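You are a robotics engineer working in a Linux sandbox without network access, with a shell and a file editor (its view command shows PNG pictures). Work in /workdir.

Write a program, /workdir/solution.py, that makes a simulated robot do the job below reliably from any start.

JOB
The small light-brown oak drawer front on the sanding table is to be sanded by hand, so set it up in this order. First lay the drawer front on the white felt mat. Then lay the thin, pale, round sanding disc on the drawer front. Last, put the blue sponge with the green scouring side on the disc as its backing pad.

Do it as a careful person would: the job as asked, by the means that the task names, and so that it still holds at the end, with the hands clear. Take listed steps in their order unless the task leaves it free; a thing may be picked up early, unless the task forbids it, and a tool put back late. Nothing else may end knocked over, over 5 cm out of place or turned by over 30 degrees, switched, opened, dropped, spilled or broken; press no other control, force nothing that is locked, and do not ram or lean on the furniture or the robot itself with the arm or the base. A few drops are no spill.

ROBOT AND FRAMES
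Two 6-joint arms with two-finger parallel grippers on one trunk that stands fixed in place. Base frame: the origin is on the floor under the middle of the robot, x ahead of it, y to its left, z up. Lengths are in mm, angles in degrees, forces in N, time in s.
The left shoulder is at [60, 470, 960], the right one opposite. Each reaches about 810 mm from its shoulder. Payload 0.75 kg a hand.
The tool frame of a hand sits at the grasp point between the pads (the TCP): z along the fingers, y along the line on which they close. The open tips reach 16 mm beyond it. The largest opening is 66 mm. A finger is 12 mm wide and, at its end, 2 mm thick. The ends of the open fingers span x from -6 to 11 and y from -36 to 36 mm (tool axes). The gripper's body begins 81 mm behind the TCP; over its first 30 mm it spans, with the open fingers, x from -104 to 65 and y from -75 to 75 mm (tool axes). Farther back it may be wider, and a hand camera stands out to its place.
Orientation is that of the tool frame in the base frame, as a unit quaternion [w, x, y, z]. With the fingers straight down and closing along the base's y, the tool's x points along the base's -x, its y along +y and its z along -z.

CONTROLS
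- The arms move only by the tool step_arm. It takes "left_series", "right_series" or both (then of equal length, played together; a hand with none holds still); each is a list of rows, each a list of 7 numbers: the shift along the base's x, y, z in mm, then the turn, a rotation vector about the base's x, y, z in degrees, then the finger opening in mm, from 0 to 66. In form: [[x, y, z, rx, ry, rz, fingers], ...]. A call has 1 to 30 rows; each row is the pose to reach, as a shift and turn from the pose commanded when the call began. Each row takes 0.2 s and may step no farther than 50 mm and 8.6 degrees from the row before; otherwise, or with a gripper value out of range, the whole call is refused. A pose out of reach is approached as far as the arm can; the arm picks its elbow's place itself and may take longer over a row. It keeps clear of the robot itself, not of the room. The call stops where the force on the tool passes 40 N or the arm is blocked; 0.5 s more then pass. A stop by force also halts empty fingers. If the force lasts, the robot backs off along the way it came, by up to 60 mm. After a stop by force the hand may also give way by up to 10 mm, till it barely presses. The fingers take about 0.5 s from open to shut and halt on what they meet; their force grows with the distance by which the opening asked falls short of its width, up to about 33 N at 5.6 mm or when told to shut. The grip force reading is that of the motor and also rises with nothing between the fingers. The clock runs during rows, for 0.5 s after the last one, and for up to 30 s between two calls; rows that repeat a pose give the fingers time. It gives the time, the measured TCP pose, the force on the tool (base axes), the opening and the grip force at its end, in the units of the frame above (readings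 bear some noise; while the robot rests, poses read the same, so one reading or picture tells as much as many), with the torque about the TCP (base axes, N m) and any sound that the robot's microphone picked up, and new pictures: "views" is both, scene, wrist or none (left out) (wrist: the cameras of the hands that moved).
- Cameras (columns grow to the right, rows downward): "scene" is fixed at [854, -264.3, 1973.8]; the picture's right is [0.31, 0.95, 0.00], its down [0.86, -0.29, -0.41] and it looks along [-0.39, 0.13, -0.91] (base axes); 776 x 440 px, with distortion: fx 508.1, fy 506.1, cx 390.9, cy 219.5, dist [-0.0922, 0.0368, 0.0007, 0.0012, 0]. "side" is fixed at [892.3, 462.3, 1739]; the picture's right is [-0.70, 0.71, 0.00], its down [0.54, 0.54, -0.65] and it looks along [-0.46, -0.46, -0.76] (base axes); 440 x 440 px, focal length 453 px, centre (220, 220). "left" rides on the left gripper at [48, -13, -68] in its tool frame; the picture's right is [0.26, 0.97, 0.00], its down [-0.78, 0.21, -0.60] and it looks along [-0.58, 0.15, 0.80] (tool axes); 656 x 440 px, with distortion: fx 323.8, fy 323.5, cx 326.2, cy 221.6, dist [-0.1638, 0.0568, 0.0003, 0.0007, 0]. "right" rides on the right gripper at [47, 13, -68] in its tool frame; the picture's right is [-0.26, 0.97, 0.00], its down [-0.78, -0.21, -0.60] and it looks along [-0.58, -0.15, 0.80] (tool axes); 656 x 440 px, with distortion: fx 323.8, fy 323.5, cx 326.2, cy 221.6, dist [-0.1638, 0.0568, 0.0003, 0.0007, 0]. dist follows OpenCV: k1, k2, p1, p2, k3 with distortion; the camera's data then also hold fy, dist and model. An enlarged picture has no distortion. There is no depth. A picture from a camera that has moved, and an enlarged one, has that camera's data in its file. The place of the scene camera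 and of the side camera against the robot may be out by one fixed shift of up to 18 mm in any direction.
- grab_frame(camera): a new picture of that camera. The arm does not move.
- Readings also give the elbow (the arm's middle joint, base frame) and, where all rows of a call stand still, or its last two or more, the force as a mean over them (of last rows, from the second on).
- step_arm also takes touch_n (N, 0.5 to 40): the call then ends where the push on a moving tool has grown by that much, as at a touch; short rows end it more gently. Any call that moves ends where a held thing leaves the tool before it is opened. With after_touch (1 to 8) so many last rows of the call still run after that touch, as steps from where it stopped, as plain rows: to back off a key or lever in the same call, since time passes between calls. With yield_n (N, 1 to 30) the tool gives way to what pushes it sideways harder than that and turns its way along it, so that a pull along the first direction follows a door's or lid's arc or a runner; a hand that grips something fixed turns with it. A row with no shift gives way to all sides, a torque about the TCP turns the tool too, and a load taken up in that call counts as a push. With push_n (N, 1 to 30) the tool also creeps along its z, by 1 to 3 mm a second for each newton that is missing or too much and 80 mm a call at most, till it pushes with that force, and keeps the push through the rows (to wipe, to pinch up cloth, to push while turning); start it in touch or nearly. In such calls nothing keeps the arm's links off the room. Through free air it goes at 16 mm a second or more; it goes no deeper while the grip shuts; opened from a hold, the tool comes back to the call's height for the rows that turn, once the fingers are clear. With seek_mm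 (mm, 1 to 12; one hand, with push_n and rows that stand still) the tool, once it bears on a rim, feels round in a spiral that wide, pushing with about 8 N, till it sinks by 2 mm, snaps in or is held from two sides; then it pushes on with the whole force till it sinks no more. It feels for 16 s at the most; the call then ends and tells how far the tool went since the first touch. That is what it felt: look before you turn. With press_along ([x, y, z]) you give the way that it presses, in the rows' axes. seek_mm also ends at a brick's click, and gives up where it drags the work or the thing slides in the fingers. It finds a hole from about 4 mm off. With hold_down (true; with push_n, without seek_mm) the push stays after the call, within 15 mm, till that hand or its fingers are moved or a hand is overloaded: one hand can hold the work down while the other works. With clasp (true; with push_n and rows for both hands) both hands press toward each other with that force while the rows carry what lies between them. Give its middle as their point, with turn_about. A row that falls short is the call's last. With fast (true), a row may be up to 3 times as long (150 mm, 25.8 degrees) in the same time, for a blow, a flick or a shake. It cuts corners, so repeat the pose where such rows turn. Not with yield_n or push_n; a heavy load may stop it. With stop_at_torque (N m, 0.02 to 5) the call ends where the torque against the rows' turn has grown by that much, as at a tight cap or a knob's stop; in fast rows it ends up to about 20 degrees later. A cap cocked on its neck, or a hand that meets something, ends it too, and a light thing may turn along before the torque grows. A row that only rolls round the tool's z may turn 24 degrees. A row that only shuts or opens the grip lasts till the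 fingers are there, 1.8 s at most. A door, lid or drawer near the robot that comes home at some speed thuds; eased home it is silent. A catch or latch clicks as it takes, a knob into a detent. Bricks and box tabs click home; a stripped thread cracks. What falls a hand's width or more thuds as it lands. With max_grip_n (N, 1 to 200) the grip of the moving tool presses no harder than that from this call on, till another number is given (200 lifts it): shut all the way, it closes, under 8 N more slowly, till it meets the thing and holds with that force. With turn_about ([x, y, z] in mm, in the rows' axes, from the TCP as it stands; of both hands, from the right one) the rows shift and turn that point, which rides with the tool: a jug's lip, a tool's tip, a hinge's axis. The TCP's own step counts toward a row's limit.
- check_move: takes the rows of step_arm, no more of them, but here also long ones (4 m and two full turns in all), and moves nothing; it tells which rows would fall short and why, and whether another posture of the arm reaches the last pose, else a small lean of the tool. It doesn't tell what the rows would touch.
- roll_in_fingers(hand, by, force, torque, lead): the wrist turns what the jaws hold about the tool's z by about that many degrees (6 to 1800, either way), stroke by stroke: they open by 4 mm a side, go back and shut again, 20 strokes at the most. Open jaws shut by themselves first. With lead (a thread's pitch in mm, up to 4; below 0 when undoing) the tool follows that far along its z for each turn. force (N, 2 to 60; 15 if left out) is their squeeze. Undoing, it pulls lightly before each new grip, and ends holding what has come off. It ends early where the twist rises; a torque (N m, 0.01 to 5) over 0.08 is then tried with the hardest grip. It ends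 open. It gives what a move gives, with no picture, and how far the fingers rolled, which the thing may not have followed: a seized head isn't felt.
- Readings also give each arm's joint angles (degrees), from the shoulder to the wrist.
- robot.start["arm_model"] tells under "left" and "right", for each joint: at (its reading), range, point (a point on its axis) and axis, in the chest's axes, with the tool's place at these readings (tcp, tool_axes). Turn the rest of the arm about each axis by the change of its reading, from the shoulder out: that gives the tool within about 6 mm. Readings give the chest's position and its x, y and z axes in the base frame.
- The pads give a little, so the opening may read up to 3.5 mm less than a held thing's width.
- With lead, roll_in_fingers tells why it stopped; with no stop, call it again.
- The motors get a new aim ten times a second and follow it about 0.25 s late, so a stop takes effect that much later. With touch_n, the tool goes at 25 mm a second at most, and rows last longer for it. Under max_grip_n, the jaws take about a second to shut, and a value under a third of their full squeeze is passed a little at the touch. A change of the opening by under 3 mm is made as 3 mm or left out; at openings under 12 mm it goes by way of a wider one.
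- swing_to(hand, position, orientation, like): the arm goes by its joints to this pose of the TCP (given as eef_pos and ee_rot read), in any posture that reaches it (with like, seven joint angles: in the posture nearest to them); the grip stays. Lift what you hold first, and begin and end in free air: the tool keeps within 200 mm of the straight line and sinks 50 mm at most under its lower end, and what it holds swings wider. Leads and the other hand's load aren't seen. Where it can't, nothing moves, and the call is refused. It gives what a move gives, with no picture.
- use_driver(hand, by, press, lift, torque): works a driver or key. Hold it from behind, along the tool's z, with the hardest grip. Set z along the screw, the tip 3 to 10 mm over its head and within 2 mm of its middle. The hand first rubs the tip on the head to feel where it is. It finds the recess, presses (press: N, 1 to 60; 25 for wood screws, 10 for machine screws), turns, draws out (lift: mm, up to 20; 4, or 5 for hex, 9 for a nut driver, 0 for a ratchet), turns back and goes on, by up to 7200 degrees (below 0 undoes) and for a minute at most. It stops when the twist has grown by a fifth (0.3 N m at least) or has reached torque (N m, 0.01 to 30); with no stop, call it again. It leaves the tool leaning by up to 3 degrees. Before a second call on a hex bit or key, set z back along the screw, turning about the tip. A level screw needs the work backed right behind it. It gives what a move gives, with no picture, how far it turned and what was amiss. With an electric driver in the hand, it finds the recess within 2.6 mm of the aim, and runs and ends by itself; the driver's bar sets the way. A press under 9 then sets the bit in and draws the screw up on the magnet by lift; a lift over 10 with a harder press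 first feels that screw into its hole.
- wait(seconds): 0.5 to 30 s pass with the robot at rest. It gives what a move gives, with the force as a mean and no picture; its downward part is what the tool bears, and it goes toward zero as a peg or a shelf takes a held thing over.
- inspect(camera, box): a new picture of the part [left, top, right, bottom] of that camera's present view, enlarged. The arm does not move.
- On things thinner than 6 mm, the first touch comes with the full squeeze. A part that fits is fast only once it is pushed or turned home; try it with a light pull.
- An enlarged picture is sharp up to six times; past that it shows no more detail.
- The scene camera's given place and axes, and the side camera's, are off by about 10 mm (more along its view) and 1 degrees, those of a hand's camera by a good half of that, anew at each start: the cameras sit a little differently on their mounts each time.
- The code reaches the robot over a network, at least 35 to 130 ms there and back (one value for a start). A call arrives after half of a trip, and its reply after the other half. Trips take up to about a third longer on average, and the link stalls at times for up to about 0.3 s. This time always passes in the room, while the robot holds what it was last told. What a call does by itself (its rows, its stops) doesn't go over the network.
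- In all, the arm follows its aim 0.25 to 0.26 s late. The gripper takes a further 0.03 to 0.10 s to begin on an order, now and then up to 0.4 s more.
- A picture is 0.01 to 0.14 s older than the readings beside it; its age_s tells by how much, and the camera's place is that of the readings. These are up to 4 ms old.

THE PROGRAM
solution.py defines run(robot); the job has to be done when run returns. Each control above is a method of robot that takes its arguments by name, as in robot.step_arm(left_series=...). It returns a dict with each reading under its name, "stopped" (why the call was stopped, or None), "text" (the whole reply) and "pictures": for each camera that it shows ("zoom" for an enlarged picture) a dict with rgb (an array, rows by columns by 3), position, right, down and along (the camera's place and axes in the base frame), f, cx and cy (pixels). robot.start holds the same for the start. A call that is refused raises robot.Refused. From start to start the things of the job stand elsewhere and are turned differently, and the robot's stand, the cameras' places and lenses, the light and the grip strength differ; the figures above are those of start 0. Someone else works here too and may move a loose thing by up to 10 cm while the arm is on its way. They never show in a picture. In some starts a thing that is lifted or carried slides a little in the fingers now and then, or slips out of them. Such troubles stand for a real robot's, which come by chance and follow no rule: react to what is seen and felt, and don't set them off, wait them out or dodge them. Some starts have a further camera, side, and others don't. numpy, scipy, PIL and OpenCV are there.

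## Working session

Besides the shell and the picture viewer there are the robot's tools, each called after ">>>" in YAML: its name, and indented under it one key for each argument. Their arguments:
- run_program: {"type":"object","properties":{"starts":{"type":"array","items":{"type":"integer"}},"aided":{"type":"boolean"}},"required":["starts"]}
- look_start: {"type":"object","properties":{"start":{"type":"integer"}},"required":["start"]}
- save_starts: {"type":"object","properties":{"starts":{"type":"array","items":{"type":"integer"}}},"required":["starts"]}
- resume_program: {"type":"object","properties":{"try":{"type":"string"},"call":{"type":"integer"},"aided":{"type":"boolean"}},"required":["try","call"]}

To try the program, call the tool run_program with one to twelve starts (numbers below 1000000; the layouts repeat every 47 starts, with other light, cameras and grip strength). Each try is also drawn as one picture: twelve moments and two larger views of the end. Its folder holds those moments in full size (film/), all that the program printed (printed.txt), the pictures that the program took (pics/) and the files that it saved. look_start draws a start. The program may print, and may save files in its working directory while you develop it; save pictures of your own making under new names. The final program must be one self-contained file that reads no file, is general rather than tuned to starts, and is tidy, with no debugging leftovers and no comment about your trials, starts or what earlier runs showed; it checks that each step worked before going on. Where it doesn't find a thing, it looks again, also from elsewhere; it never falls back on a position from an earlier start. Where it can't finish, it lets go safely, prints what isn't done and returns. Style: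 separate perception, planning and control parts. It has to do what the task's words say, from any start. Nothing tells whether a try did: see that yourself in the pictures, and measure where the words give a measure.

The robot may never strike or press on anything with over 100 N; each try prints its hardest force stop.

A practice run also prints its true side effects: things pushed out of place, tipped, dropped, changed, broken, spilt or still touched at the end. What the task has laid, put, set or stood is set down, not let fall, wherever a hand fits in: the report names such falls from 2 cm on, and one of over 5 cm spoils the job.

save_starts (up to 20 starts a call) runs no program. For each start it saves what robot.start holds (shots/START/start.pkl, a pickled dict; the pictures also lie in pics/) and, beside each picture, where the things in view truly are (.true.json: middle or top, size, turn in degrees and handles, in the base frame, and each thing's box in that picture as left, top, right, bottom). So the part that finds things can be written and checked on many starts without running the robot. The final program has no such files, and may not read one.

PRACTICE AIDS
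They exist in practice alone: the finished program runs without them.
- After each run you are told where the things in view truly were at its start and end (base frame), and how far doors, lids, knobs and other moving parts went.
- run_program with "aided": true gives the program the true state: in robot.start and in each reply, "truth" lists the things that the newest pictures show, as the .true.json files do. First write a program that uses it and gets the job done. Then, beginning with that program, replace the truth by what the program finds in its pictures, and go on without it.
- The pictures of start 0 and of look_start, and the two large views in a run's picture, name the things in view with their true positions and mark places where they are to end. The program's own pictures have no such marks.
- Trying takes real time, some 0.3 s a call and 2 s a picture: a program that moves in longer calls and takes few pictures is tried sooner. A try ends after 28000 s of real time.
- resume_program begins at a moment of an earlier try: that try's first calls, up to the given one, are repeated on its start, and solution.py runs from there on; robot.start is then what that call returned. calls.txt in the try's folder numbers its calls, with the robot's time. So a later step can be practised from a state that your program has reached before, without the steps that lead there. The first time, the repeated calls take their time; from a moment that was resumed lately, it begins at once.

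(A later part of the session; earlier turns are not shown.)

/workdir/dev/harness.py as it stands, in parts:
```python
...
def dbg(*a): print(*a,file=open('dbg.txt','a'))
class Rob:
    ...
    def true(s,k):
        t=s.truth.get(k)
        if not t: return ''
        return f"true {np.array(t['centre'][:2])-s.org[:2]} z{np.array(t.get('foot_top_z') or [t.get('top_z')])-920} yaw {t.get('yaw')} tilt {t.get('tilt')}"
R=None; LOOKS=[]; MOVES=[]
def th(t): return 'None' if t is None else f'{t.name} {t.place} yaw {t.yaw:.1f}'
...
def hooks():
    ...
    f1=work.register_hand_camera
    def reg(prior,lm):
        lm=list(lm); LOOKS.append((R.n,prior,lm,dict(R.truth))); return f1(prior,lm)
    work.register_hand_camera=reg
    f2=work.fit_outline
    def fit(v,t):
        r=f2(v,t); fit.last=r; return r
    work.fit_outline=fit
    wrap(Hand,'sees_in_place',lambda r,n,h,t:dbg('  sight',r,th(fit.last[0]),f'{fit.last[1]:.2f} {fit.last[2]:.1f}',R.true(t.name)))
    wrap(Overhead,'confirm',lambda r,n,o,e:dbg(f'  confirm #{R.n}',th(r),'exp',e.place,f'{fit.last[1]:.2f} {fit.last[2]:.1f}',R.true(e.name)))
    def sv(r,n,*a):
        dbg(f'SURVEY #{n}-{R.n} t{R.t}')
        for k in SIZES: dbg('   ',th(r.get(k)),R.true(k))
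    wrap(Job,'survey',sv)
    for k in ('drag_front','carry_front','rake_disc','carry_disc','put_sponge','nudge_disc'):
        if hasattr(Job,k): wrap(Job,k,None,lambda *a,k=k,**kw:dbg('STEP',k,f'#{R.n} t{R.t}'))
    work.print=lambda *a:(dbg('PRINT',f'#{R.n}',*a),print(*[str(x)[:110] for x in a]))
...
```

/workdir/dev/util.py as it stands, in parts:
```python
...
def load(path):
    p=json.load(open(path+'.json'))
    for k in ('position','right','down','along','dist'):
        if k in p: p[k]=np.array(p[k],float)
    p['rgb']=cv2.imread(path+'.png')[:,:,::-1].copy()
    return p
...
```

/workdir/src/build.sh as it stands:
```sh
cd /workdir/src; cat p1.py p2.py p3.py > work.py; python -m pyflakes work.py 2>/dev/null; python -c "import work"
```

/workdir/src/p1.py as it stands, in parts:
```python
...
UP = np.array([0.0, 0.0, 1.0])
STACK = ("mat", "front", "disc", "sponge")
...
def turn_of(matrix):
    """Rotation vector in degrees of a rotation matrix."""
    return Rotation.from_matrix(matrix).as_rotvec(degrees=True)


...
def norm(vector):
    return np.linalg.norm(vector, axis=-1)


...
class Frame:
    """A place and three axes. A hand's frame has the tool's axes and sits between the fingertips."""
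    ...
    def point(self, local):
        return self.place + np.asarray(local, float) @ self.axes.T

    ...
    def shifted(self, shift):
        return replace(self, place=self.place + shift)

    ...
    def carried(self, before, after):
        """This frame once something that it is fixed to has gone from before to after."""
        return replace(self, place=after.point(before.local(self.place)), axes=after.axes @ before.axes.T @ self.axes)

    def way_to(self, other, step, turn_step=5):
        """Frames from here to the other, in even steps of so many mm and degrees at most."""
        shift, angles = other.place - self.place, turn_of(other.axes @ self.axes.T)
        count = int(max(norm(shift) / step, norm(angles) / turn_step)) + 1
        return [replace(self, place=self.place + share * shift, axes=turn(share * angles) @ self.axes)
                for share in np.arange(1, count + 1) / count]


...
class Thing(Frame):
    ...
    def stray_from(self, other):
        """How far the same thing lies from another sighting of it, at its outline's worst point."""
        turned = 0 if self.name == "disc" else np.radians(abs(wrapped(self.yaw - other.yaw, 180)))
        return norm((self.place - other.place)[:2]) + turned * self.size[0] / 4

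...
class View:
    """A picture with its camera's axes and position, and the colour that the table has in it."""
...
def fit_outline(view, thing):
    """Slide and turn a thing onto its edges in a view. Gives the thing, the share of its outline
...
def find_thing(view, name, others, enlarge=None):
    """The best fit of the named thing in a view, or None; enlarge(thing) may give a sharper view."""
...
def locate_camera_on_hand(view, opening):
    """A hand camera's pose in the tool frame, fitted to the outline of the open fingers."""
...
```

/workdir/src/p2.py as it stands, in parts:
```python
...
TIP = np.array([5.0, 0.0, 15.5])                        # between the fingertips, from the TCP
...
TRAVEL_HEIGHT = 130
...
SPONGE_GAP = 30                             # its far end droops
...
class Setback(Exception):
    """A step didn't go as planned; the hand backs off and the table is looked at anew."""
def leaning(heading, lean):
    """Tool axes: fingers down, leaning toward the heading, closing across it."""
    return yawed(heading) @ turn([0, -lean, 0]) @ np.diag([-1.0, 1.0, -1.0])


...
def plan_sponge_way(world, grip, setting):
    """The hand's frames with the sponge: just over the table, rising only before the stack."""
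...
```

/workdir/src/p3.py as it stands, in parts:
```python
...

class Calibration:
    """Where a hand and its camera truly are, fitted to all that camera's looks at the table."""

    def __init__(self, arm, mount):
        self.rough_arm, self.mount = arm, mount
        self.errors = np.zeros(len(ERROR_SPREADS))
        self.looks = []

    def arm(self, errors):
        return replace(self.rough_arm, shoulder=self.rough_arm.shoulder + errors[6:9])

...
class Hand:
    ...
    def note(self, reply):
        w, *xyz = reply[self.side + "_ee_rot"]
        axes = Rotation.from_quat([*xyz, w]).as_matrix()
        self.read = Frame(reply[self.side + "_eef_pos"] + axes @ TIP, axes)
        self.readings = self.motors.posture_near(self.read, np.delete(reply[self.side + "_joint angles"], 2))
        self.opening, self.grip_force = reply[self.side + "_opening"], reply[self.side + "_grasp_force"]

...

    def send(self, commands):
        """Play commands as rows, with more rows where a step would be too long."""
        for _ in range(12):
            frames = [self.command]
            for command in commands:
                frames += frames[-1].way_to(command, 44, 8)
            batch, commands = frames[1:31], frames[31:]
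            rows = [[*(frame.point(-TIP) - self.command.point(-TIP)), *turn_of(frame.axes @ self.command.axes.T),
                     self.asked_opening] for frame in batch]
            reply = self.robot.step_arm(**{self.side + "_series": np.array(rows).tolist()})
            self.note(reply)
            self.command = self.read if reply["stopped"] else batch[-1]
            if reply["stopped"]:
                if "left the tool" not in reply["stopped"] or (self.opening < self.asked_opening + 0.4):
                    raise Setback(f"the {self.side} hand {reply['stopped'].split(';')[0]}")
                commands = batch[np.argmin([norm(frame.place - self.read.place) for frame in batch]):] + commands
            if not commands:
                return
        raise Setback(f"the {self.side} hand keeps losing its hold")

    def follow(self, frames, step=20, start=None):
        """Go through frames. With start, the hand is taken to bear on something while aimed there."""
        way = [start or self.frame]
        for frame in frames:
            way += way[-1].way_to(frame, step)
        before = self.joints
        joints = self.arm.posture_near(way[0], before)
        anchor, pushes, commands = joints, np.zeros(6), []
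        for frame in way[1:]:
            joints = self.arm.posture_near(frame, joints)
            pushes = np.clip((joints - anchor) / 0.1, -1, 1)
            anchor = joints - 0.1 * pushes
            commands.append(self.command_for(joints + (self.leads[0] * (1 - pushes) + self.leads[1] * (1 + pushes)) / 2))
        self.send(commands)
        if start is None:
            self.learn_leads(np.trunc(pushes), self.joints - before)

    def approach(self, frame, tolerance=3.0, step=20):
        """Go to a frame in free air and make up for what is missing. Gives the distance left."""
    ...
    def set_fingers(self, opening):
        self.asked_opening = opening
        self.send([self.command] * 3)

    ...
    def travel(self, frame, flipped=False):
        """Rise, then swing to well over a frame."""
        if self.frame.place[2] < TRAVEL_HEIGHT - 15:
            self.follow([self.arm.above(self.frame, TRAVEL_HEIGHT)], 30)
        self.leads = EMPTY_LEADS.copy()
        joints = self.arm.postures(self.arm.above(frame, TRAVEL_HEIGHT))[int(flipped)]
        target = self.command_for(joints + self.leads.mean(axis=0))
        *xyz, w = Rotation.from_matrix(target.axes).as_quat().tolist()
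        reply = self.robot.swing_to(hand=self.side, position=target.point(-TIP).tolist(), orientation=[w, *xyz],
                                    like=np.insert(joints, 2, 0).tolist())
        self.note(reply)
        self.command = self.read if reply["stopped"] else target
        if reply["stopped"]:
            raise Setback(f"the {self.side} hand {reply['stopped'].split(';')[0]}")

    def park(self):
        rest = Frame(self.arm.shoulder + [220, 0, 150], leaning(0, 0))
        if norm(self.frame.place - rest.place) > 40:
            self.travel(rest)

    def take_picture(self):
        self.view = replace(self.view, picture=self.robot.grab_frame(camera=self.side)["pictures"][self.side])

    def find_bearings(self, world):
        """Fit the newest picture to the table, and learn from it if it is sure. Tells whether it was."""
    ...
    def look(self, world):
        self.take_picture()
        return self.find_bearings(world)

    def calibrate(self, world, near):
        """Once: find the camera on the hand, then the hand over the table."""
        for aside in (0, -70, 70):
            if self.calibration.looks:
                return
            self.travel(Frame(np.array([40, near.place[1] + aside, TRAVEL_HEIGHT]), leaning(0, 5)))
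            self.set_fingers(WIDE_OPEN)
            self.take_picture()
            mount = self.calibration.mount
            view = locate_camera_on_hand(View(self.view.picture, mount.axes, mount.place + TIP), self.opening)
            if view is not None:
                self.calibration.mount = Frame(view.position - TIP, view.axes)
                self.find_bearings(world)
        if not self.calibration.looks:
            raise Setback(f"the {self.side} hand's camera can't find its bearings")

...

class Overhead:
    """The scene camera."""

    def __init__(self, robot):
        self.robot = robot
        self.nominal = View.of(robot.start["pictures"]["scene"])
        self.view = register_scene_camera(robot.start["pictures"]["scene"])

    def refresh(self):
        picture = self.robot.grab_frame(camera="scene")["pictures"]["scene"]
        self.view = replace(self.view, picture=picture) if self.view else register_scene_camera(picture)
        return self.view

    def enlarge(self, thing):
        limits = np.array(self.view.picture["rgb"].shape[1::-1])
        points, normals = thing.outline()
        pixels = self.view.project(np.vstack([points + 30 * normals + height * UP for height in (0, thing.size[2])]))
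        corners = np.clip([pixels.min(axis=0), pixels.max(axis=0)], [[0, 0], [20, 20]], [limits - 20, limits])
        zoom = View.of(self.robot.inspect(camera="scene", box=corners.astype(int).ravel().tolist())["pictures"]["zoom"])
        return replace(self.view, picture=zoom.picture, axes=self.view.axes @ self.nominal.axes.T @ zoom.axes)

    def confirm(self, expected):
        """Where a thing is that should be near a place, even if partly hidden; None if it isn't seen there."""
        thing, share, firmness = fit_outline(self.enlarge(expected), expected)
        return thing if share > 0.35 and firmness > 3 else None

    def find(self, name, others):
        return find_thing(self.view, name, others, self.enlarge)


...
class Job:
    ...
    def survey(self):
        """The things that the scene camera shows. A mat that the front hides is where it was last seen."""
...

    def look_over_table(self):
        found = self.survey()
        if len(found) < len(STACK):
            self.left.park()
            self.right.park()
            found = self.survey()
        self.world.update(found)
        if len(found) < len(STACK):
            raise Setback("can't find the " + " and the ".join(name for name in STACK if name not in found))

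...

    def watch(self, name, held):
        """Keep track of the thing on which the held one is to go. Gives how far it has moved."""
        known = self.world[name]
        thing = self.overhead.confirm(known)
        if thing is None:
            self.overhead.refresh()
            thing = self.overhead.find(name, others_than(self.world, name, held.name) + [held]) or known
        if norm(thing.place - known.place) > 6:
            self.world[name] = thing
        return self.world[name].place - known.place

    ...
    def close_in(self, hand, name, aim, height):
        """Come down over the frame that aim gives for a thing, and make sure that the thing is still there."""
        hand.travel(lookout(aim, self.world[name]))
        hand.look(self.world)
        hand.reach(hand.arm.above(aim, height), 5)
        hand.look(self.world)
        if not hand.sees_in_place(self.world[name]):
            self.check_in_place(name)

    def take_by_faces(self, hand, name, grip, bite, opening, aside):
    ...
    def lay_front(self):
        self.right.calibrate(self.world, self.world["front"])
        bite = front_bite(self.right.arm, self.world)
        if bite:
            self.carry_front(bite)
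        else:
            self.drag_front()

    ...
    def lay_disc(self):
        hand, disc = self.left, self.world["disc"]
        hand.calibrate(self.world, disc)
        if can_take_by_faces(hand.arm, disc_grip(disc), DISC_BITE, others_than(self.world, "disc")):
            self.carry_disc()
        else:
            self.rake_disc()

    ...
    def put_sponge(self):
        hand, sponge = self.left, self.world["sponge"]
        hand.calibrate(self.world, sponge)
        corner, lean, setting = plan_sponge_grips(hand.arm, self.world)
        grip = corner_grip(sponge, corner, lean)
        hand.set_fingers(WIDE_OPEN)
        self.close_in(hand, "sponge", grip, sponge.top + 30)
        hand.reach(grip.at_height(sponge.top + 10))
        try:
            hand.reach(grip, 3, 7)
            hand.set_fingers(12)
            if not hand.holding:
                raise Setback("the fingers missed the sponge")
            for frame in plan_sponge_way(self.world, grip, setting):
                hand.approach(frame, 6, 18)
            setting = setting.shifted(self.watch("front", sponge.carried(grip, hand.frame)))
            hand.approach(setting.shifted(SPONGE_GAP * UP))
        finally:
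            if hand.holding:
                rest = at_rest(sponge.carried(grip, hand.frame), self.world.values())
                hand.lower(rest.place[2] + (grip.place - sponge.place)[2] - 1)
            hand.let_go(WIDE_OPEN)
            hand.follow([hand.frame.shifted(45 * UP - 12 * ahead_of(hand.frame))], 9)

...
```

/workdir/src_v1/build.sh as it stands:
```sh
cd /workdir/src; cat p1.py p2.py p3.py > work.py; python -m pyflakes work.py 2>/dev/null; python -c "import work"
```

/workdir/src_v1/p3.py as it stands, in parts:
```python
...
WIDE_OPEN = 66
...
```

```bash
cd /workdir/dev; python - <<E
import sys; sys.path.insert(0,'../src')
import pickle,numpy as np
for run,ns in (('022_start11',(130,150,170)),('022_start8',(130,131)),('022_start9',(129,130)),('021_start26',(146,147))):
  L=pickle.load(open(f'/workdir/runs/{run}/log.pkl','rb'))
  for n,k,kw,r in L['calls']:
    if n in ns: print(run,n,r['left_opening'],r['left_grasp_force'],r['stopped'],[t['centre'] for t in r['truth'] if 'sponge' in t['name']])
print(r['text'][:600])
E
grep -h "fingers (12" /workdir/runs/022*/dbg.txt | cut -c1-100;  awk '/STEP put_sponge/{f=1} f' /workdir/runs/022_start12/dbg.txt | grep -v "look #\|sight\|mat \[\|front \[" | head -22 | cut -c1-170
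```

```text
022_start11 130 12.2 10.2 stopped in row 2 (left hand): the held thing left the tool; the commanded pose is now the measured one [[531.0, 375.0, 937.0]]
022_start11 150 11.8 12.8 stopped in row 2 (left hand): the held thing left the tool; the commanded pose is now the measured one [[532.0, 374.0, 937.0]]
022_start11 170 14.1 9.4 None [[537.0, 375.0, 937.0]]
022_start8 130 13.2 7.2 stopped in row 2 (left hand): the held thing left the tool; the commanded pose is now the measured one [[628.0, 272.0, 937.0]]
022_start8 131 13.2 6.8 None [[628.0, 272.0, 937.0]]
022_start9 129 14.4 13.4 stopped in row 3 (left hand): the held thing left the tool; the commanded pose is now the measured one [[555.0, 435.0, 937.0]]
022_start9 130 14.4 13.1 None [[556.0, 434.0, 937.0]]
021_start26 146 13.5 7.9 stopped in row 2 (left hand): the held thing left the tool; the commanded pose is now the measured one [[500.0, 357.0, 937.0]]
021_start26 147 13.5 8.7 None [[500.0, 357.0, 937.0]]
7.20 times; it has an f, cx and cy of its own
  fingers (12,) #127 t128.6 l tip [ 46.4 385.5  11.8] op 13.9 gf 11.8 F [-2  0  3] q [  1   9 110  4
  fingers (12,) #128 t132.0 l tip [ 25.8 461.1  12.9] op 14.7 gf 10.6 F [-6  1  2] q [  3  -4 126  1
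  fingers (12,) #170 t167.2 l tip [ 55.9 440.7  14.9] op 14.1 gf 9.4 F [2 2 6] q [ -7   9 113  56  4
  fingers (12,) #128 t127.2 l tip [ 95.7 475.4   9.5] op 13.3 gf 8.3 F [2 0 6] q [  6   5 110 -21  4
  fingers (12,) #116 t125.0 l tip [ 29.2 405.2  11.3] op 14.2 gf 12.3 F [-1  1  5] q [ 22   3 116 -3
  fingers (12,) #126 t124.9 l tip [ 79.7 534.    8.6] op 14.3 gf 12.0 F [3 3 6] q [-17   4 111  21  
  fingers (12,) #123 t122.3 l tip [ 63.3 406.9   7.8] op 13.7 gf 14.6 F [ 3 -1  5] q [  7  -1 118   
  fingers (12,) #124 t120.1 l tip [ 34.4 456.4  11.5] op 12.9 gf 6.1 F [0 0 3] q [  0  -8 129  33  3
  fingers (12,) #154 t161.1 l tip [ 12.3 404.1  14.8] op 14.0 gf 9.6 F [ 1 -4  6] q [ 27  -5 130 -59
  fingers (12,) #125 t120.2 l tip [126.4 474.6   9.1] op 14.7 gf 13.8 F [1 1 6] q [ -3   9 105   6  
  fingers (12,) #131 t137.1 l tip [165.9 404.4  13.5] op 13.2 gf 6.8 F [-6 -1 -3] q [  3  27  87  57
  fingers (12,) #130 t132.6 l tip [ 72.4 386.6  10.2] op 14.4 gf 13.1 F [4 0 2] q [ -2  10 104  19  
STEP put_sponge #120 t116.1
  fingers (66,) #121 t118.9 l tip [-113.4  466.2  189.7] op 65.9 gf 0.1 F [ 3  2 -2] q [  0 -24 101   0 103   0]
  travel #122 t120.3 l tip [ 80.1 469.6 135.7] op 65.9 gf 0.0 F [-12   2  -6] q [  7  -3  95 -17  69  44] 
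  reach 1 err [-2.8  0.4  1.9] #124 t122.0 l tip [ 93.1 476.   63.9] op 65.9 gf 0.1 F [ 0 -1  6] q [  6   1 104 -18  56  47]
  reach 1 err [ 1.1  0.3 -1.3] #126 t123.2 l tip [ 97.  475.9  40.7] op 65.9 gf 0.1 F [2 0 5] q [  6   3 106 -20  53  48]
  reach 1 err [0.4 0.3 0.4] #127 t124.9 l tip [ 96.3 475.9  10.7] op 65.9 gf 0.1 F [ 1 -1  5] q [  6   5 110 -22  47  51]
  fingers (12,) #128 t127.2 l tip [ 95.7 475.4   9.5] op 13.3 gf 8.3 F [2 0 6] q [  6   5 110 -21  47  51]
  reach 1 err [-1.9 -1.4  0.8] #129 t128.2 l tip [ 94.  474.2  41. ] op 13.3 gf 8.5 F [ 0  0 -9] q [  6   2 107 -19  52  48]
  reach 1 err [ 1.1 -0.2  1.8] #130 t132.3 l tip [ 62.  169.1  42. ] op 13.3 gf 7.3 F [-10  10  -4] q [ 40  12  94 -10  50  22]
  reach 1 err [ 0.1 -1.5 -3.6] #131 t133.3 l tip [ 61.  167.8  65.2] op 13.3 gf 7.5 F [ 0 -1 -8] q [40 12 90 -9 56 21]
  reach 1 err [-0.9 -0.1 -5.3] #132 t135.7 l tip [41.7  8.7 63.4] op 13.3 gf 7.0 F [-13  16  -7] q [51 31 60  0 64 -1]
  reach 1 err [-0.  -0.8  0. ] #134 t136.6 l tip [42.6  8.  68.8] op 13.3 gf 7.5 F [ 2 -2 -6] q [50 31 59  1 65 -2]
  follow C err [ 1.8 -0.8  0.3] #135 t138.8 l tip [44.3  7.3 38. ] op 13.3 gf 7.6 F [ 3 -3  6] q [50 32 64  1 60 -2]
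  let_go (66,) #136 t139.9 l tip [44.3  7.3 37.9] op 65.5 gf 0.0 F [-1  1 -1] q [50 32 64  1 60 -2]
  follow   err [-0.6  0.5 -5.6] #137 t141.7 l tip [36.3 17.2 77.4] op 65.5 gf 0.1 F [ 0 -2 -6] q [50 29 61  1 66 -2]
  follow   err [ 1.  -0.4  1.8] #138 t142.7 l tip [ 32.6  22.4 131.8] op 65.5 gf 0.1 F [ 0 -1 -7] q [50 28 51  1 76 -2]
  travel #139 t144.5 l tip [-110.1  465.2  193.2] op 65.5 gf 0.1 F [ 9 -1  5] q [  0 -24 101   0 102   0] 
SURVEY #139-147 t144.5
    disc [ 58.1 -27.3  26.5] yaw -90.0 true [ 58.5 -25. ] z[26. 29.] yaw 132.0 tilt 0
    sponge [ 65.3 -36.7  28.5] yaw 82.5 true [ 65.5 -35. ] z[60.] yaw None tilt None
PRINT #147 Done.
```

```bash
cd /workdir/src; cat > /workdir/dev/ed.py <<'E'
def sub(f,a,b):
    f='/workdir/src/'+f
    s=open(f).read(); assert s.count(a)==1,(f,a,s.count(a)); open(f,'w').write(s.replace(a,b))
def between(f,a,b,new):
    f='/workdir/src/'+f
    s=open(f).read(); assert s.count(a)==1,(a,s.count(a)); i=s.index(a); j=s.index(b,i) if b else len(s); open(f,'w').write(s[:i]+new+s[j:])
E
PYTHONPATH=/workdir/dev python - <<'E'
from ed import *
between('p3.py','    def send(self, commands):','    def follow(','''    def accept(self, reply, command):
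        """Take in a move's reply; a setback if the move was stopped, unless by a shift in a grip that still holds."""
        self.note(reply)
        self.command = self.read if reply["stopped"] else command
        if not reply["stopped"]:
            return
        if "left the tool" not in reply["stopped"]:
            raise Setback(f"the {self.side} hand {reply['stopped'].split(';')[0]}")
        self.note(self.robot.wait(seconds=0.5))
        if not self.holding:
            raise Setback(f"the {self.side} hand has lost its hold")

    def send(self, commands):
        """Play commands as rows, with more rows where a step would be too long."""
        for _ in range(12):
            frames = [self.command]
            for command in commands:
                frames += frames[-1].way_to(command, 44, 8)
            batch, commands = frames[1:31], frames[31:]
            rows = [[*(frame.point(-TIP) - self.command.point(-TIP)), *turn_of(frame.axes @ self.command.axes.T),
                     self.asked_opening] for frame in batch]
            reply = self.robot.step_arm(**{self.side + "_series": np.array(rows).tolist()})
            self.accept(reply, batch[-1])
            if reply["stopped"]:
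                commands = batch[np.argmin([norm(frame.place - self.read.place) for frame in batch]):] + commands
            if not commands:
                return
        raise Setback(f"the {self.side} hand keeps being stopped")

''')
between('p3.py','''        reply = self.robot.swing_to(''','    def park(','''        self.accept(self.robot.swing_to(hand=self.side, position=target.point(-TIP).tolist(), orientation=[w, *xyz],
                                        like=np.insert(joints, 2, 0).tolist()), target)

''')
between('p3.py','    def calibrate(self, world, near):','class Overhead:','''    def calibrate(self, world, y):
        """Once, near a place along the table: find the camera on the hand, then the hand over the table."""
        for aside in (0, -70, 70):
            if self.calibration.looks:
                return
            self.travel(Frame(np.array([40, y + aside, TRAVEL_HEIGHT]), leaning(0, 5)))
            self.set_fingers(WIDE_OPEN)
            self.take_picture()
            mount = self.calibration.mount
            view = locate_camera_on_hand(View(self.view.picture, mount.axes, mount.place + TIP), self.opening)
            if view is not None:
                self.calibration.mount = Frame(view.position - TIP, view.axes)
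                self.find_bearings(world)
        if not self.calibration.looks:
            raise Setback(f"the {self.side} hand's camera can't find its bearings")

    def sees_in_place(self, world, name):
        self.look(world)
        seen, _, firmness = fit_outline(self.view, world[name])
        return firmness > 3 and seen.stray_from(world[name]) < 6

    def search(self, world, name):
        """Look for a thing from several places over this hand's half of the table; None if it isn't seen."""
        for y, heading in SEARCH_POSTS[self.side]:
            self.calibrate(world, y)
            self.travel(Frame(np.array([-50, y, 190]), leaning(heading, 0)))
            thing = find_thing(self.view, name, list(world.values())) if self.look(world) else None
            if thing:
                return thing
        return None


''')
sub('p3.py','''

class Calibration:''','''
# From where along the table, and in which directions, a hand looks for a missing thing.
SEARCH_POSTS = {"left": ((200, 0), (400, 0), (150, -35)), "right": ((-250, 0), (-100, 0), (-150, 35))}


class Calibration:''')
between('p3.py','    def look_over_table(self):','    def watch(','''    def search(self, name, found):
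        for hand in (self.right, self.left) if name in ("mat", "front") else (self.left, self.right):
            thing = hand.search(found, name)
            hand.park()
            if thing:
                return thing
        raise Setback(f"can't find the {name}")

    def look_over_table(self):
        """Find all things: from above, again with the arms out of the way, then with the hands' cameras."""
        found = self.survey()
        if len(found) < len(STACK):
            self.left.park()
            self.right.park()
            found = self.survey()
        for name in STACK:
            if name not in found:
                found[name] = self.search(name, found)
        self.world = found

    def check_in_place(self, hand, name):
        seen = self.overhead.confirm(self.world[name])
        if not (seen and seen.stray_from(self.world[name]) < 5 or hand.sees_in_place(self.world, name)):
            raise Setback(f"the {name} isn't where it was")

''')
sub('p3.py','''        if not hand.sees_in_place(self.world[name]):
            self.check_in_place(name)
''','''        self.check_in_place(hand, name)
''')
sub('p3.py','''        self.check_in_place(name)
''','''        self.check_in_place(hand, name)
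''')
sub('p3.py','self.right.calibrate(self.world, self.world["front"])','self.right.calibrate(self.world, self.world["front"].place[1])')
sub('p3.py','hand.calibrate(self.world, disc)','hand.calibrate(self.world, disc.place[1])')
sub('p3.py','hand.calibrate(self.world, sponge)','hand.calibrate(self.world, sponge.place[1])')
sub('p3.py','''            for frame in plan_sponge_way(self.world, grip, setting):
                hand.approach(frame, 6, 18)
            setting = setting.shifted(self.watch("front", sponge.carried(grip, hand.frame)))
            hand.approach(setting.shifted(SPONGE_GAP * UP))
''','''            *low, high, hover = plan_sponge_way(self.world, grip, setting)
            for frame in low:
                hand.approach(frame, 6, 18)
            self.check_in_place(hand, "disc")
            for frame in (high, hover):
                hand.approach(frame, 5, 18)
            seen = self.overhead.confirm(sponge.carried(grip, hand.frame)) or sponge.carried(grip, hand.frame)
            hand.approach(hand.frame.shifted(sponge.carried(grip, hover).place - seen.place))
''')
sub('../dev/harness.py',"""lambda r,n,h,t:dbg('  sight',r,th(fit.last[0]),f'{fit.last[1]:.2f} {fit.last[2]:.1f}',R.true(t.name)))""","""lambda r,n,h,w,k:dbg('  sight',r,th(fit.last[0]),f'{fit.last[1]:.2f} {fit.last[2]:.1f}',R.true(k)))""")
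E
sh build.sh
```

```text
(no output)
```

>>> run_program:
  starts: [14,15,17,18,19,20,22,23,24,25,26,28]
  aided: true

```text
start 14: the program ran to its end; ended at 124 s after 132 calls; force stops 0; side effects: none; picture: runs/023_start14/film.png
truly, at the start (base frame, mm): oak drawer front middle [540.0, -247.0, 930.0], turned 0.0 degrees; clean filter mat middle [510.0, -15.0, 924.0], turned -90.0 degrees; new P240 sanding disc middle [520.0, 151.0, 921.0], turned -90.0 degrees; sponge middle [546.0, 374.0, 936.0]; emergency stop middle [688.0, -841.0, 870.0], slid to 0.0 (shut 0.0, open 6.0); zone selector middle [670.0, -876.0, 859.0], turned to 0.0 degrees (shut 0.0, open 90.0); vacuum selector middle [628.0, -937.0, 855.0], turned to 0.0 degrees (shut 0.0, open 60.0); yellow reset button middle [650.0, -909.0, 853.0], slid to -0.0 (shut 0.0, open 4.0); red stop button middle [610.0, -968.0, 849.0], slid to -0.0 (shut 0.0, open 4.0)
truly, at the end (base frame, mm): oak drawer front middle [509.0, -15.0, 936.0], turned 0.0 degrees; clean filter mat middle [510.0, -15.0, 923.0], turned -90.0 degrees; new P240 sanding disc middle [506.0, -19.0, 947.0], turned -161.0 degrees; sponge middle [513.0, -14.0, 965.0]
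truly, parts that move: emergency stop slides from 0 (shut) to 6 (open) mm: 0 at the start, 0 to 0 on the way, 0 at the end; zone selector turns from 0 (shut) to 90 (open) degrees: 0 at the start, 0 to 0 on the way, 0 at the end; vacuum selector turns from 0 (shut) to 60 (open) degrees: 0 at the start, 0 to 0 on the way, 0 at the end; yellow reset button slides from 0 (shut) to 4 (open) mm: -0 at the start, -0 to -0 on the way, -0 at the end; red stop button slides from 0 (shut) to 4 (open) mm: -0 at the start, -0 to -0 on the way, -0 at the end; fan filter louvre turns from 0 (shut) to 80 (open) degrees: -0 at the start, -0 to -0 on the way, -0 at the end; sander switch slides from 0 (shut) to 10 (open) mm: 0 at the start, 0 to 0 on the way, 0 at the end
Done.

start 15: the program ran to its end; ended at 151 s after 150 calls; force stops 0; side effects: none; picture: runs/023_start15/film.png
truly, at the start (base frame, mm): oak drawer front middle [547.0, -249.0, 930.0], turned 11.0 degrees; clean filter mat middle [510.0, -15.0, 924.0], turned -90.0 degrees; new P240 sanding disc middle [545.0, 271.0, 921.0], turned 116.0 degrees; sponge middle [535.0, 466.0, 936.0]; emergency stop middle [688.0, -841.0, 870.0], slid to 0.0 (shut 0.0, open 6.0); zone selector middle [670.0, -876.0, 859.0], turned to 0.0 degrees (shut 0.0, open 90.0); yellow reset button middle [650.0, -909.0, 853.0], slid to -0.0 (shut 0.0, open 4.0); vacuum selector middle [628.0, -937.0, 855.0], turned to 0.0 degrees (shut 0.0, open 60.0)
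truly, at the end (base frame, mm): oak drawer front middle [509.0, -13.0, 936.0], turned 0.0 degrees; clean filter mat middle [510.0, -15.0, 923.0], turned -90.0 degrees; new P240 sanding disc middle [510.0, -15.0, 947.0], turned 47.0 degrees; sponge middle [509.0, -16.0, 965.0]
truly, parts that move: emergency stop slides from 0 (shut) to 6 (open) mm: 0 at the start, 0 to 0 on the way, 0 at the end; zone selector turns from 0 (shut) to 90 (open) degrees: 0 at the start, 0 to 0 on the way, 0 at the end; yellow reset button slides from 0 (shut) to 4 (open) mm: -0 at the start, -0 to -0 on the way, -0 at the end; vacuum selector turns from 0 (shut) to 60 (open) degrees: 0 at the start, 0 to 0 on the way, 0 at the end; fan filter louvre turns from 0 (shut) to 80 (open) degrees: -0 at the start, -0 to -0 on the way, -0 at the end; sander switch slides from 0 (shut) to 10 (open) mm: 0 at the start, 0 to 0 on the way, 0 at the end
Done.

start 17: the program ran to its end; ended at 161 s after 170 calls; force stops 0; side effects: none; picture: runs/023_start17/film.png
truly, at the start (base frame, mm): oak drawer front middle [501.0, -271.0, 930.0], turned 40.0 degrees; clean filter mat middle [460.0, -15.0, 924.0], turned -90.0 degrees; new P240 sanding disc middle [547.0, 199.0, 921.0], turned 48.0 degrees; sponge middle [456.0, 445.0, 936.0]
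truly, at the end (base frame, mm): oak drawer front middle [458.0, -14.0, 936.0], turned -1.0 degrees; clean filter mat middle [460.0, -15.0, 923.0], turned -90.0 degrees; new P240 sanding disc middle [462.0, -23.0, 945.0], turned -19.0 degrees; sponge middle [461.0, -25.0, 963.0]
truly, parts that move: sander switch slides from 0 (shut) to 10 (open) mm: 0 at the start, 0 to 0 on the way, 0 at the end
Setback: the left hand has lost its hold
Done.

start 18: the program ran to its end; ended at 182 s after 188 calls; force stops 0; side effects: none; picture: runs/023_start18/film.png
truly, at the start (base frame, mm): oak drawer front middle [529.0, -255.0, 930.0], turned 20.0 degrees; clean filter mat middle [460.0, -15.0, 924.0], turned -90.0 degrees; new P240 sanding disc middle [481.0, 239.0, 921.0], turned -99.0 degrees; sponge middle [571.0, 442.0, 936.0]; emergency stop middle [638.0, -841.0, 870.0], slid to 0.0 (shut 0.0, open 6.0); zone selector middle [620.0, -876.0, 859.0], turned to 0.0 degrees (shut 0.0, open 90.0)
truly, at the end (base frame, mm): oak drawer front middle [461.0, -19.0, 936.0], turned -1.0 degrees; clean filter mat middle [460.0, -15.0, 923.0], turned -90.0 degrees; new P240 sanding disc middle [463.0, -21.0, 947.0], turned -169.0 degrees; sponge middle [460.0, -25.0, 965.0]
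truly, parts that move: emergency stop slides from 0 (shut) to 6 (open) mm: 0 at the start, 0 to 0 on the way, 0 at the end; zone selector turns from 0 (shut) to 90 (open) degrees: 0 at the start, 0 to 0 on the way, 0 at the end; sander switch slides from 0 (shut) to 10 (open) mm: 0 at the start, 0 to 0 on the way, 0 at the end
Setback: the front isn't where it was
Done.

start 19: the program ran to its end; ended at 152 s after 150 calls; force stops 0; side effects: none; picture: runs/023_start19/film.png
truly, at the start (base frame, mm): oak drawer front middle [554.0, -273.0, 930.0], turned -21.0 degrees; clean filter mat middle [510.0, -15.0, 924.0], turned -90.0 degrees; new P240 sanding disc middle [542.0, 212.0, 921.0], turned -53.0 degrees; sponge middle [487.0, 545.0, 936.0]; emergency stop middle [688.0, -841.0, 870.0], slid to 0.0 (shut 0.0, open 6.0); zone selector middle [670.0, -876.0, 859.0], turned to 0.0 degrees (shut 0.0, open 90.0)
truly, at the end (base frame, mm): oak drawer front middle [512.0, -16.0, 936.0], turned 0.0 degrees; clean filter mat middle [510.0, -15.0, 923.0], turned -90.0 degrees; new P240 sanding disc middle [515.0, -21.0, 947.0], turned -108.0 degrees; sponge middle [517.0, -20.0, 965.0]
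truly, parts that move: emergency stop slides from 0 (shut) to 6 (open) mm: 0 at the start, 0 to 0 on the way, 0 at the end; zone selector turns from 0 (shut) to 90 (open) degrees: 0 at the start, 0 to 0 on the way, 0 at the end; sander switch slides from 0 (shut) to 10 (open) mm: 0 at the start, 0 to 0 on the way, 0 at the end
Done.

start 20: the program ran to its end; ended at 188 s after 186 calls; force stops 0; side effects: none; picture: runs/023_start20/film.png
truly, at the start (base frame, mm): oak drawer front middle [557.0, -315.0, 930.0], turned -27.0 degrees; clean filter mat middle [510.0, -65.0, 924.0], turned -90.0 degrees; new P240 sanding disc middle [554.0, 138.0, 921.0], turned 76.0 degrees; sponge middle [632.0, 392.0, 936.0]
truly, at the end (base frame, mm): oak drawer front middle [511.0, -65.0, 936.0], turned -14.0 degrees; clean filter mat middle [509.0, -64.0, 923.0], turned -90.0 degrees; new P240 sanding disc middle [511.0, -63.0, 948.0], turned 2.0 degrees; sponge middle [515.0, -63.0, 965.0]
truly, parts that move: fan filter louvre turns from 0 (shut) to 80 (open) degrees: -0 at the start, -0 to -0 on the way, -0 at the end; sander switch slides from 0 (shut) to 10 (open) mm: 0 at the start, 0 to 0 on the way, 0 at the end
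Setback: the front isn't where it was
Done.

start 22: the program ran to its end; ended at 159 s after 144 calls; force stops 0; side effects: none; picture: runs/023_start22/film.png
truly, at the start (base frame, mm): oak drawer front middle [521.0, -254.0, 930.0], turned -151.0 degrees; clean filter mat middle [460.0, -15.0, 924.0], turned -90.0 degrees; new P240 sanding disc middle [458.0, 165.0, 921.0], turned 90.0 degrees; sponge middle [437.0, 457.0, 936.0]; emergency stop middle [638.0, -841.0, 870.0], slid to 0.0 (shut 0.0, open 6.0); zone selector middle [620.0, -876.0, 859.0], turned to 0.0 degrees (shut 0.0, open 90.0); yellow reset button middle [600.0, -909.0, 853.0], slid to -0.0 (shut 0.0, open 4.0); vacuum selector middle [578.0, -937.0, 855.0], turned to 0.0 degrees (shut 0.0, open 60.0); red stop button middle [560.0, -968.0, 849.0], slid to -0.0 (shut 0.0, open 4.0)
truly, at the end (base frame, mm): oak drawer front middle [460.0, -15.0, 936.0], turned 179.0 degrees; clean filter mat middle [460.0, -15.0, 923.0], turned -90.0 degrees; new P240 sanding disc middle [465.0, -15.0, 947.0], turned 19.0 degrees; sponge middle [472.0, -15.0, 965.0]
truly, parts that move: emergency stop slides from 0 (shut) to 6 (open) mm: 0 at the start, 0 to 0 on the way, 0 at the end; zone selector turns from 0 (shut) to 90 (open) degrees: 0 at the start, 0 to 0 on the way, 0 at the end; yellow reset button slides from 0 (shut) to 4 (open) mm: -0 at the start, -0 to -0 on the way, -0 at the end; vacuum selector turns from 0 (shut) to 60 (open) degrees: 0 at the start, 0 to 0 on the way, 0 at the end; red stop button slides from 0 (shut) to 4 (open) mm: -0 at the start, -0 to -0 on the way, -0 at the end
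Done.

start 23: the program ran to its end; ended at 191 s after 187 calls; force stops 0; side effects: none; picture: runs/023_start23/film.png
truly, at the start (base frame, mm): oak drawer front middle [499.0, -367.0, 930.0], turned 138.0 degrees; clean filter mat middle [460.0, -115.0, 924.0], turned -90.0 degrees; new P240 sanding disc middle [532.0, 118.0, 921.0], turned 0.0 degrees; sponge middle [455.0, 288.0, 936.0]
truly, at the end (base frame, mm): oak drawer front middle [459.0, -113.0, 936.0], turned 180.0 degrees; clean filter mat middle [460.0, -114.0, 923.0], turned -90.0 degrees; new P240 sanding disc middle [462.0, -118.0, 947.0], turned -72.0 degrees; sponge middle [462.0, -121.0, 965.0]
truly, parts that move: sander switch slides from 0 (shut) to 10 (open) mm: 0 at the start, 0 to 0 on the way, 0 at the end
Setback: the front isn't where it was
Done.

start 24: the program ran to its end; ended at 186 s after 170 calls; force stops 0; side effects: none; picture: runs/023_start24/film.png
truly, at the start (base frame, mm): oak drawer front middle [551.0, -311.0, 930.0], turned 27.0 degrees; clean filter mat middle [510.0, -65.0, 924.0], turned -90.0 degrees; new P240 sanding disc middle [530.0, 108.0, 921.0], turned -80.0 degrees; sponge middle [654.0, 299.0, 936.0]
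truly, at the end (base frame, mm): oak drawer front middle [511.0, -64.0, 936.0], turned 0.0 degrees; clean filter mat middle [510.0, -65.0, 923.0], turned -90.0 degrees; new P240 sanding disc middle [510.0, -64.0, 948.0], turned -148.0 degrees; sponge middle [512.0, -64.0, 965.0]
truly, parts that move: fan filter louvre turns from 0 (shut) to 80 (open) degrees: -0 at the start, -0 to -0 on the way, -0 at the end
Setback: the fingers missed the drawer front's rim
Done.

start 25: the program ran to its end; ended at 126 s after 130 calls; force stops 0; side effects: none; picture: runs/023_start25/film.png
truly, at the start (base frame, mm): oak drawer front middle [540.0, -247.0, 930.0], turned 0.0 degrees; clean filter mat middle [510.0, -15.0, 924.0], turned -90.0 degrees; new P240 sanding disc middle [520.0, 146.0, 921.0], turned -90.0 degrees; sponge middle [580.0, 276.0, 936.0]; emergency stop middle [688.0, -841.0, 870.0], slid to 0.0 (shut 0.0, open 6.0); zone selector middle [670.0, -876.0, 859.0], turned to 0.0 degrees (shut 0.0, open 90.0); vacuum selector middle [628.0, -937.0, 855.0], turned to 0.0 degrees (shut 0.0, open 60.0); yellow reset button middle [650.0, -909.0, 853.0], slid to -0.0 (shut 0.0, open 4.0)
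truly, at the end (base frame, mm): oak drawer front middle [509.0, -15.0, 937.0], turned -1.0 degrees; clean filter mat middle [510.0, -14.0, 923.0], turned -90.0 degrees; new P240 sanding disc middle [510.0, -13.0, 948.0], turned -163.0 degrees; sponge middle [507.0, -17.0, 965.0]
truly, parts that move: emergency stop slides from 0 (shut) to 6 (open) mm: 0 at the start, 0 to 0 on the way, 0 at the end; zone selector turns from 0 (shut) to 90 (open) degrees: 0 at the start, 0 to 0 on the way, 0 at the end; vacuum selector turns from 0 (shut) to 60 (open) degrees: 0 at the start, 0 to 0 on the way, 0 at the end; yellow reset button slides from 0 (shut) to 4 (open) mm: -0 at the start, -0 to -0 on the way, -0 at the end; fan filter louvre turns from 0 (shut) to 80 (open) degrees: -0 at the start, -0 to -0 on the way, -0 at the end; sander switch slides from 0 (shut) to 10 (open) mm: 0 at the start, 0 to 0 on the way, 0 at the end
Done.

start 26: the program ran to its end; ended at 169 s after 170 calls; force stops 0; side effects: none; picture: runs/023_start26/film.png
truly, at the start (base frame, mm): oak drawer front middle [550.0, -364.0, 930.0], turned 39.0 degrees; clean filter mat middle [510.0, -115.0, 924.0], turned -90.0 degrees; new P240 sanding disc middle [555.0, 114.0, 921.0], turned -77.0 degrees; sponge middle [502.0, 356.0, 936.0]
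truly, at the end (base frame, mm): oak drawer front middle [511.0, -114.0, 936.0], turned -1.0 degrees; clean filter mat middle [510.0, -114.0, 923.0], turned -90.0 degrees; new P240 sanding disc middle [514.0, -118.0, 947.0], turned -146.0 degrees; sponge middle [516.0, -118.0, 965.0]
truly, parts that move: fan filter louvre turns from 0 (shut) to 80 (open) degrees: -0 at the start, -0 to -0 on the way, -0 at the end
Setback: the fingers missed the drawer front's rim
Done.

start 28: the program ran to its end; ended at 134 s after 138 calls; force stops 0; side effects: none; picture: runs/023_start28/film.png
truly, at the start (base frame, mm): oak drawer front middle [490.0, -247.0, 930.0], turned 0.0 degrees; clean filter mat middle [460.0, -15.0, 924.0], turned -90.0 degrees; new P240 sanding disc middle [565.0, 185.0, 921.0], turned -17.0 degrees; sponge middle [463.0, 541.0, 936.0]
truly, at the end (base frame, mm): oak drawer front middle [458.0, -15.0, 936.0], turned 0.0 degrees; clean filter mat middle [460.0, -15.0, 923.0], turned -90.0 degrees; new P240 sanding disc middle [460.0, -17.0, 947.0], turned -85.0 degrees; sponge middle [453.0, -21.0, 965.0]
truly, parts that move: fan filter louvre turns from 0 (shut) to 80 (open) degrees: -0 at the start, -0 to -0 on the way, -0 at the end; sander switch slides from 0 (shut) to 10 (open) mm: 0 at the start, 0 to 0 on the way, 0 at the end
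Done.
```

```bash
cd /workdir; python dev/summ.py 023
```

```text
023_start14 carry_front rake_disc carry_disc put_sponge | f-m [-1.  0.] d-f [-3. -4.] s-d [7. 5.] z [16. 27. 45.]
023_start15 drag_front carry_front rake_disc carry_disc put_sponge | f-m [-1.  2.] d-f [ 1. -2.] s-d [-1. -1.] z [16. 27. 45.]
023_start17 drag_front carry_front rake_disc carry_disc put_sponge put_sponge | f-m [-2.  1.] d-f [ 4. -9.] s-d [-1. -2.] z [16. 25. 43.]
      #128 STOP stopped in row 1 (left hand): the held thing left 
      #159 put_sponge disc moved [ 6. -8. -2.]
      #131 Setback: the left hand has lost its hold
023_start18 drag_front carry_front drag_front carry_front rake_disc carry_disc put_sponge | f-m [ 1. -4.] d-f [ 2. -2.] s-d [-3. -4.] z [16. 27. 45.]
      #40 Setback: the front isn't where it was
023_start19 drag_front carry_front rake_disc carry_disc put_sponge | f-m [ 2. -1.] d-f [ 3. -5.] s-d [2. 1.] z [16. 27. 45.]
023_start20 drag_front carry_front drag_front carry_front rake_disc carry_disc put_sponge | f-m [ 2. -1.] d-f [0. 2.] s-d [4. 0.] z [16. 28. 45.]
      #39 Setback: the front isn't where it was
023_start22 drag_front carry_front rake_disc carry_disc put_sponge | f-m [0. 0.] d-f [5. 0.] s-d [7. 0.] z [16. 27. 45.]
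023_start23 drag_front carry_front drag_front carry_front rake_disc carry_disc put_sponge | f-m [-1.  1.] d-f [ 3. -5.] s-d [ 0. -3.] z [16. 27. 45.]
      #40 Setback: the front isn't where it was
023_start24 drag_front drag_front carry_front rake_disc carry_disc put_sponge | f-m [1. 1.] d-f [-1.  0.] s-d [2. 0.] z [16. 28. 45.]
      #143 STOP stopped in row 3 (left hand): the held thing left 
      #20 Setback: the fingers missed the drawer front's rim
023_start25 carry_front rake_disc carry_disc put_sponge | f-m [-1. -1.] d-f [1. 2.] s-d [-3. -4.] z [17. 28. 45.]
023_start26 drag_front drag_front carry_front rake_disc carry_disc put_sponge | f-m [1. 0.] d-f [ 3. -4.] s-d [2. 0.] z [16. 27. 45.]
      #144 STOP stopped in row 3 (left hand): the held thing left 
      #146 STOP stopped in row 3 (left hand): the held thing left 
      #20 Setback: the fingers missed the drawer front's rim
023_start28 carry_front rake_disc carry_disc put_sponge | f-m [-2.  0.] d-f [ 2. -2.] s-d [-7. -4.] z [16. 27. 45.]
```

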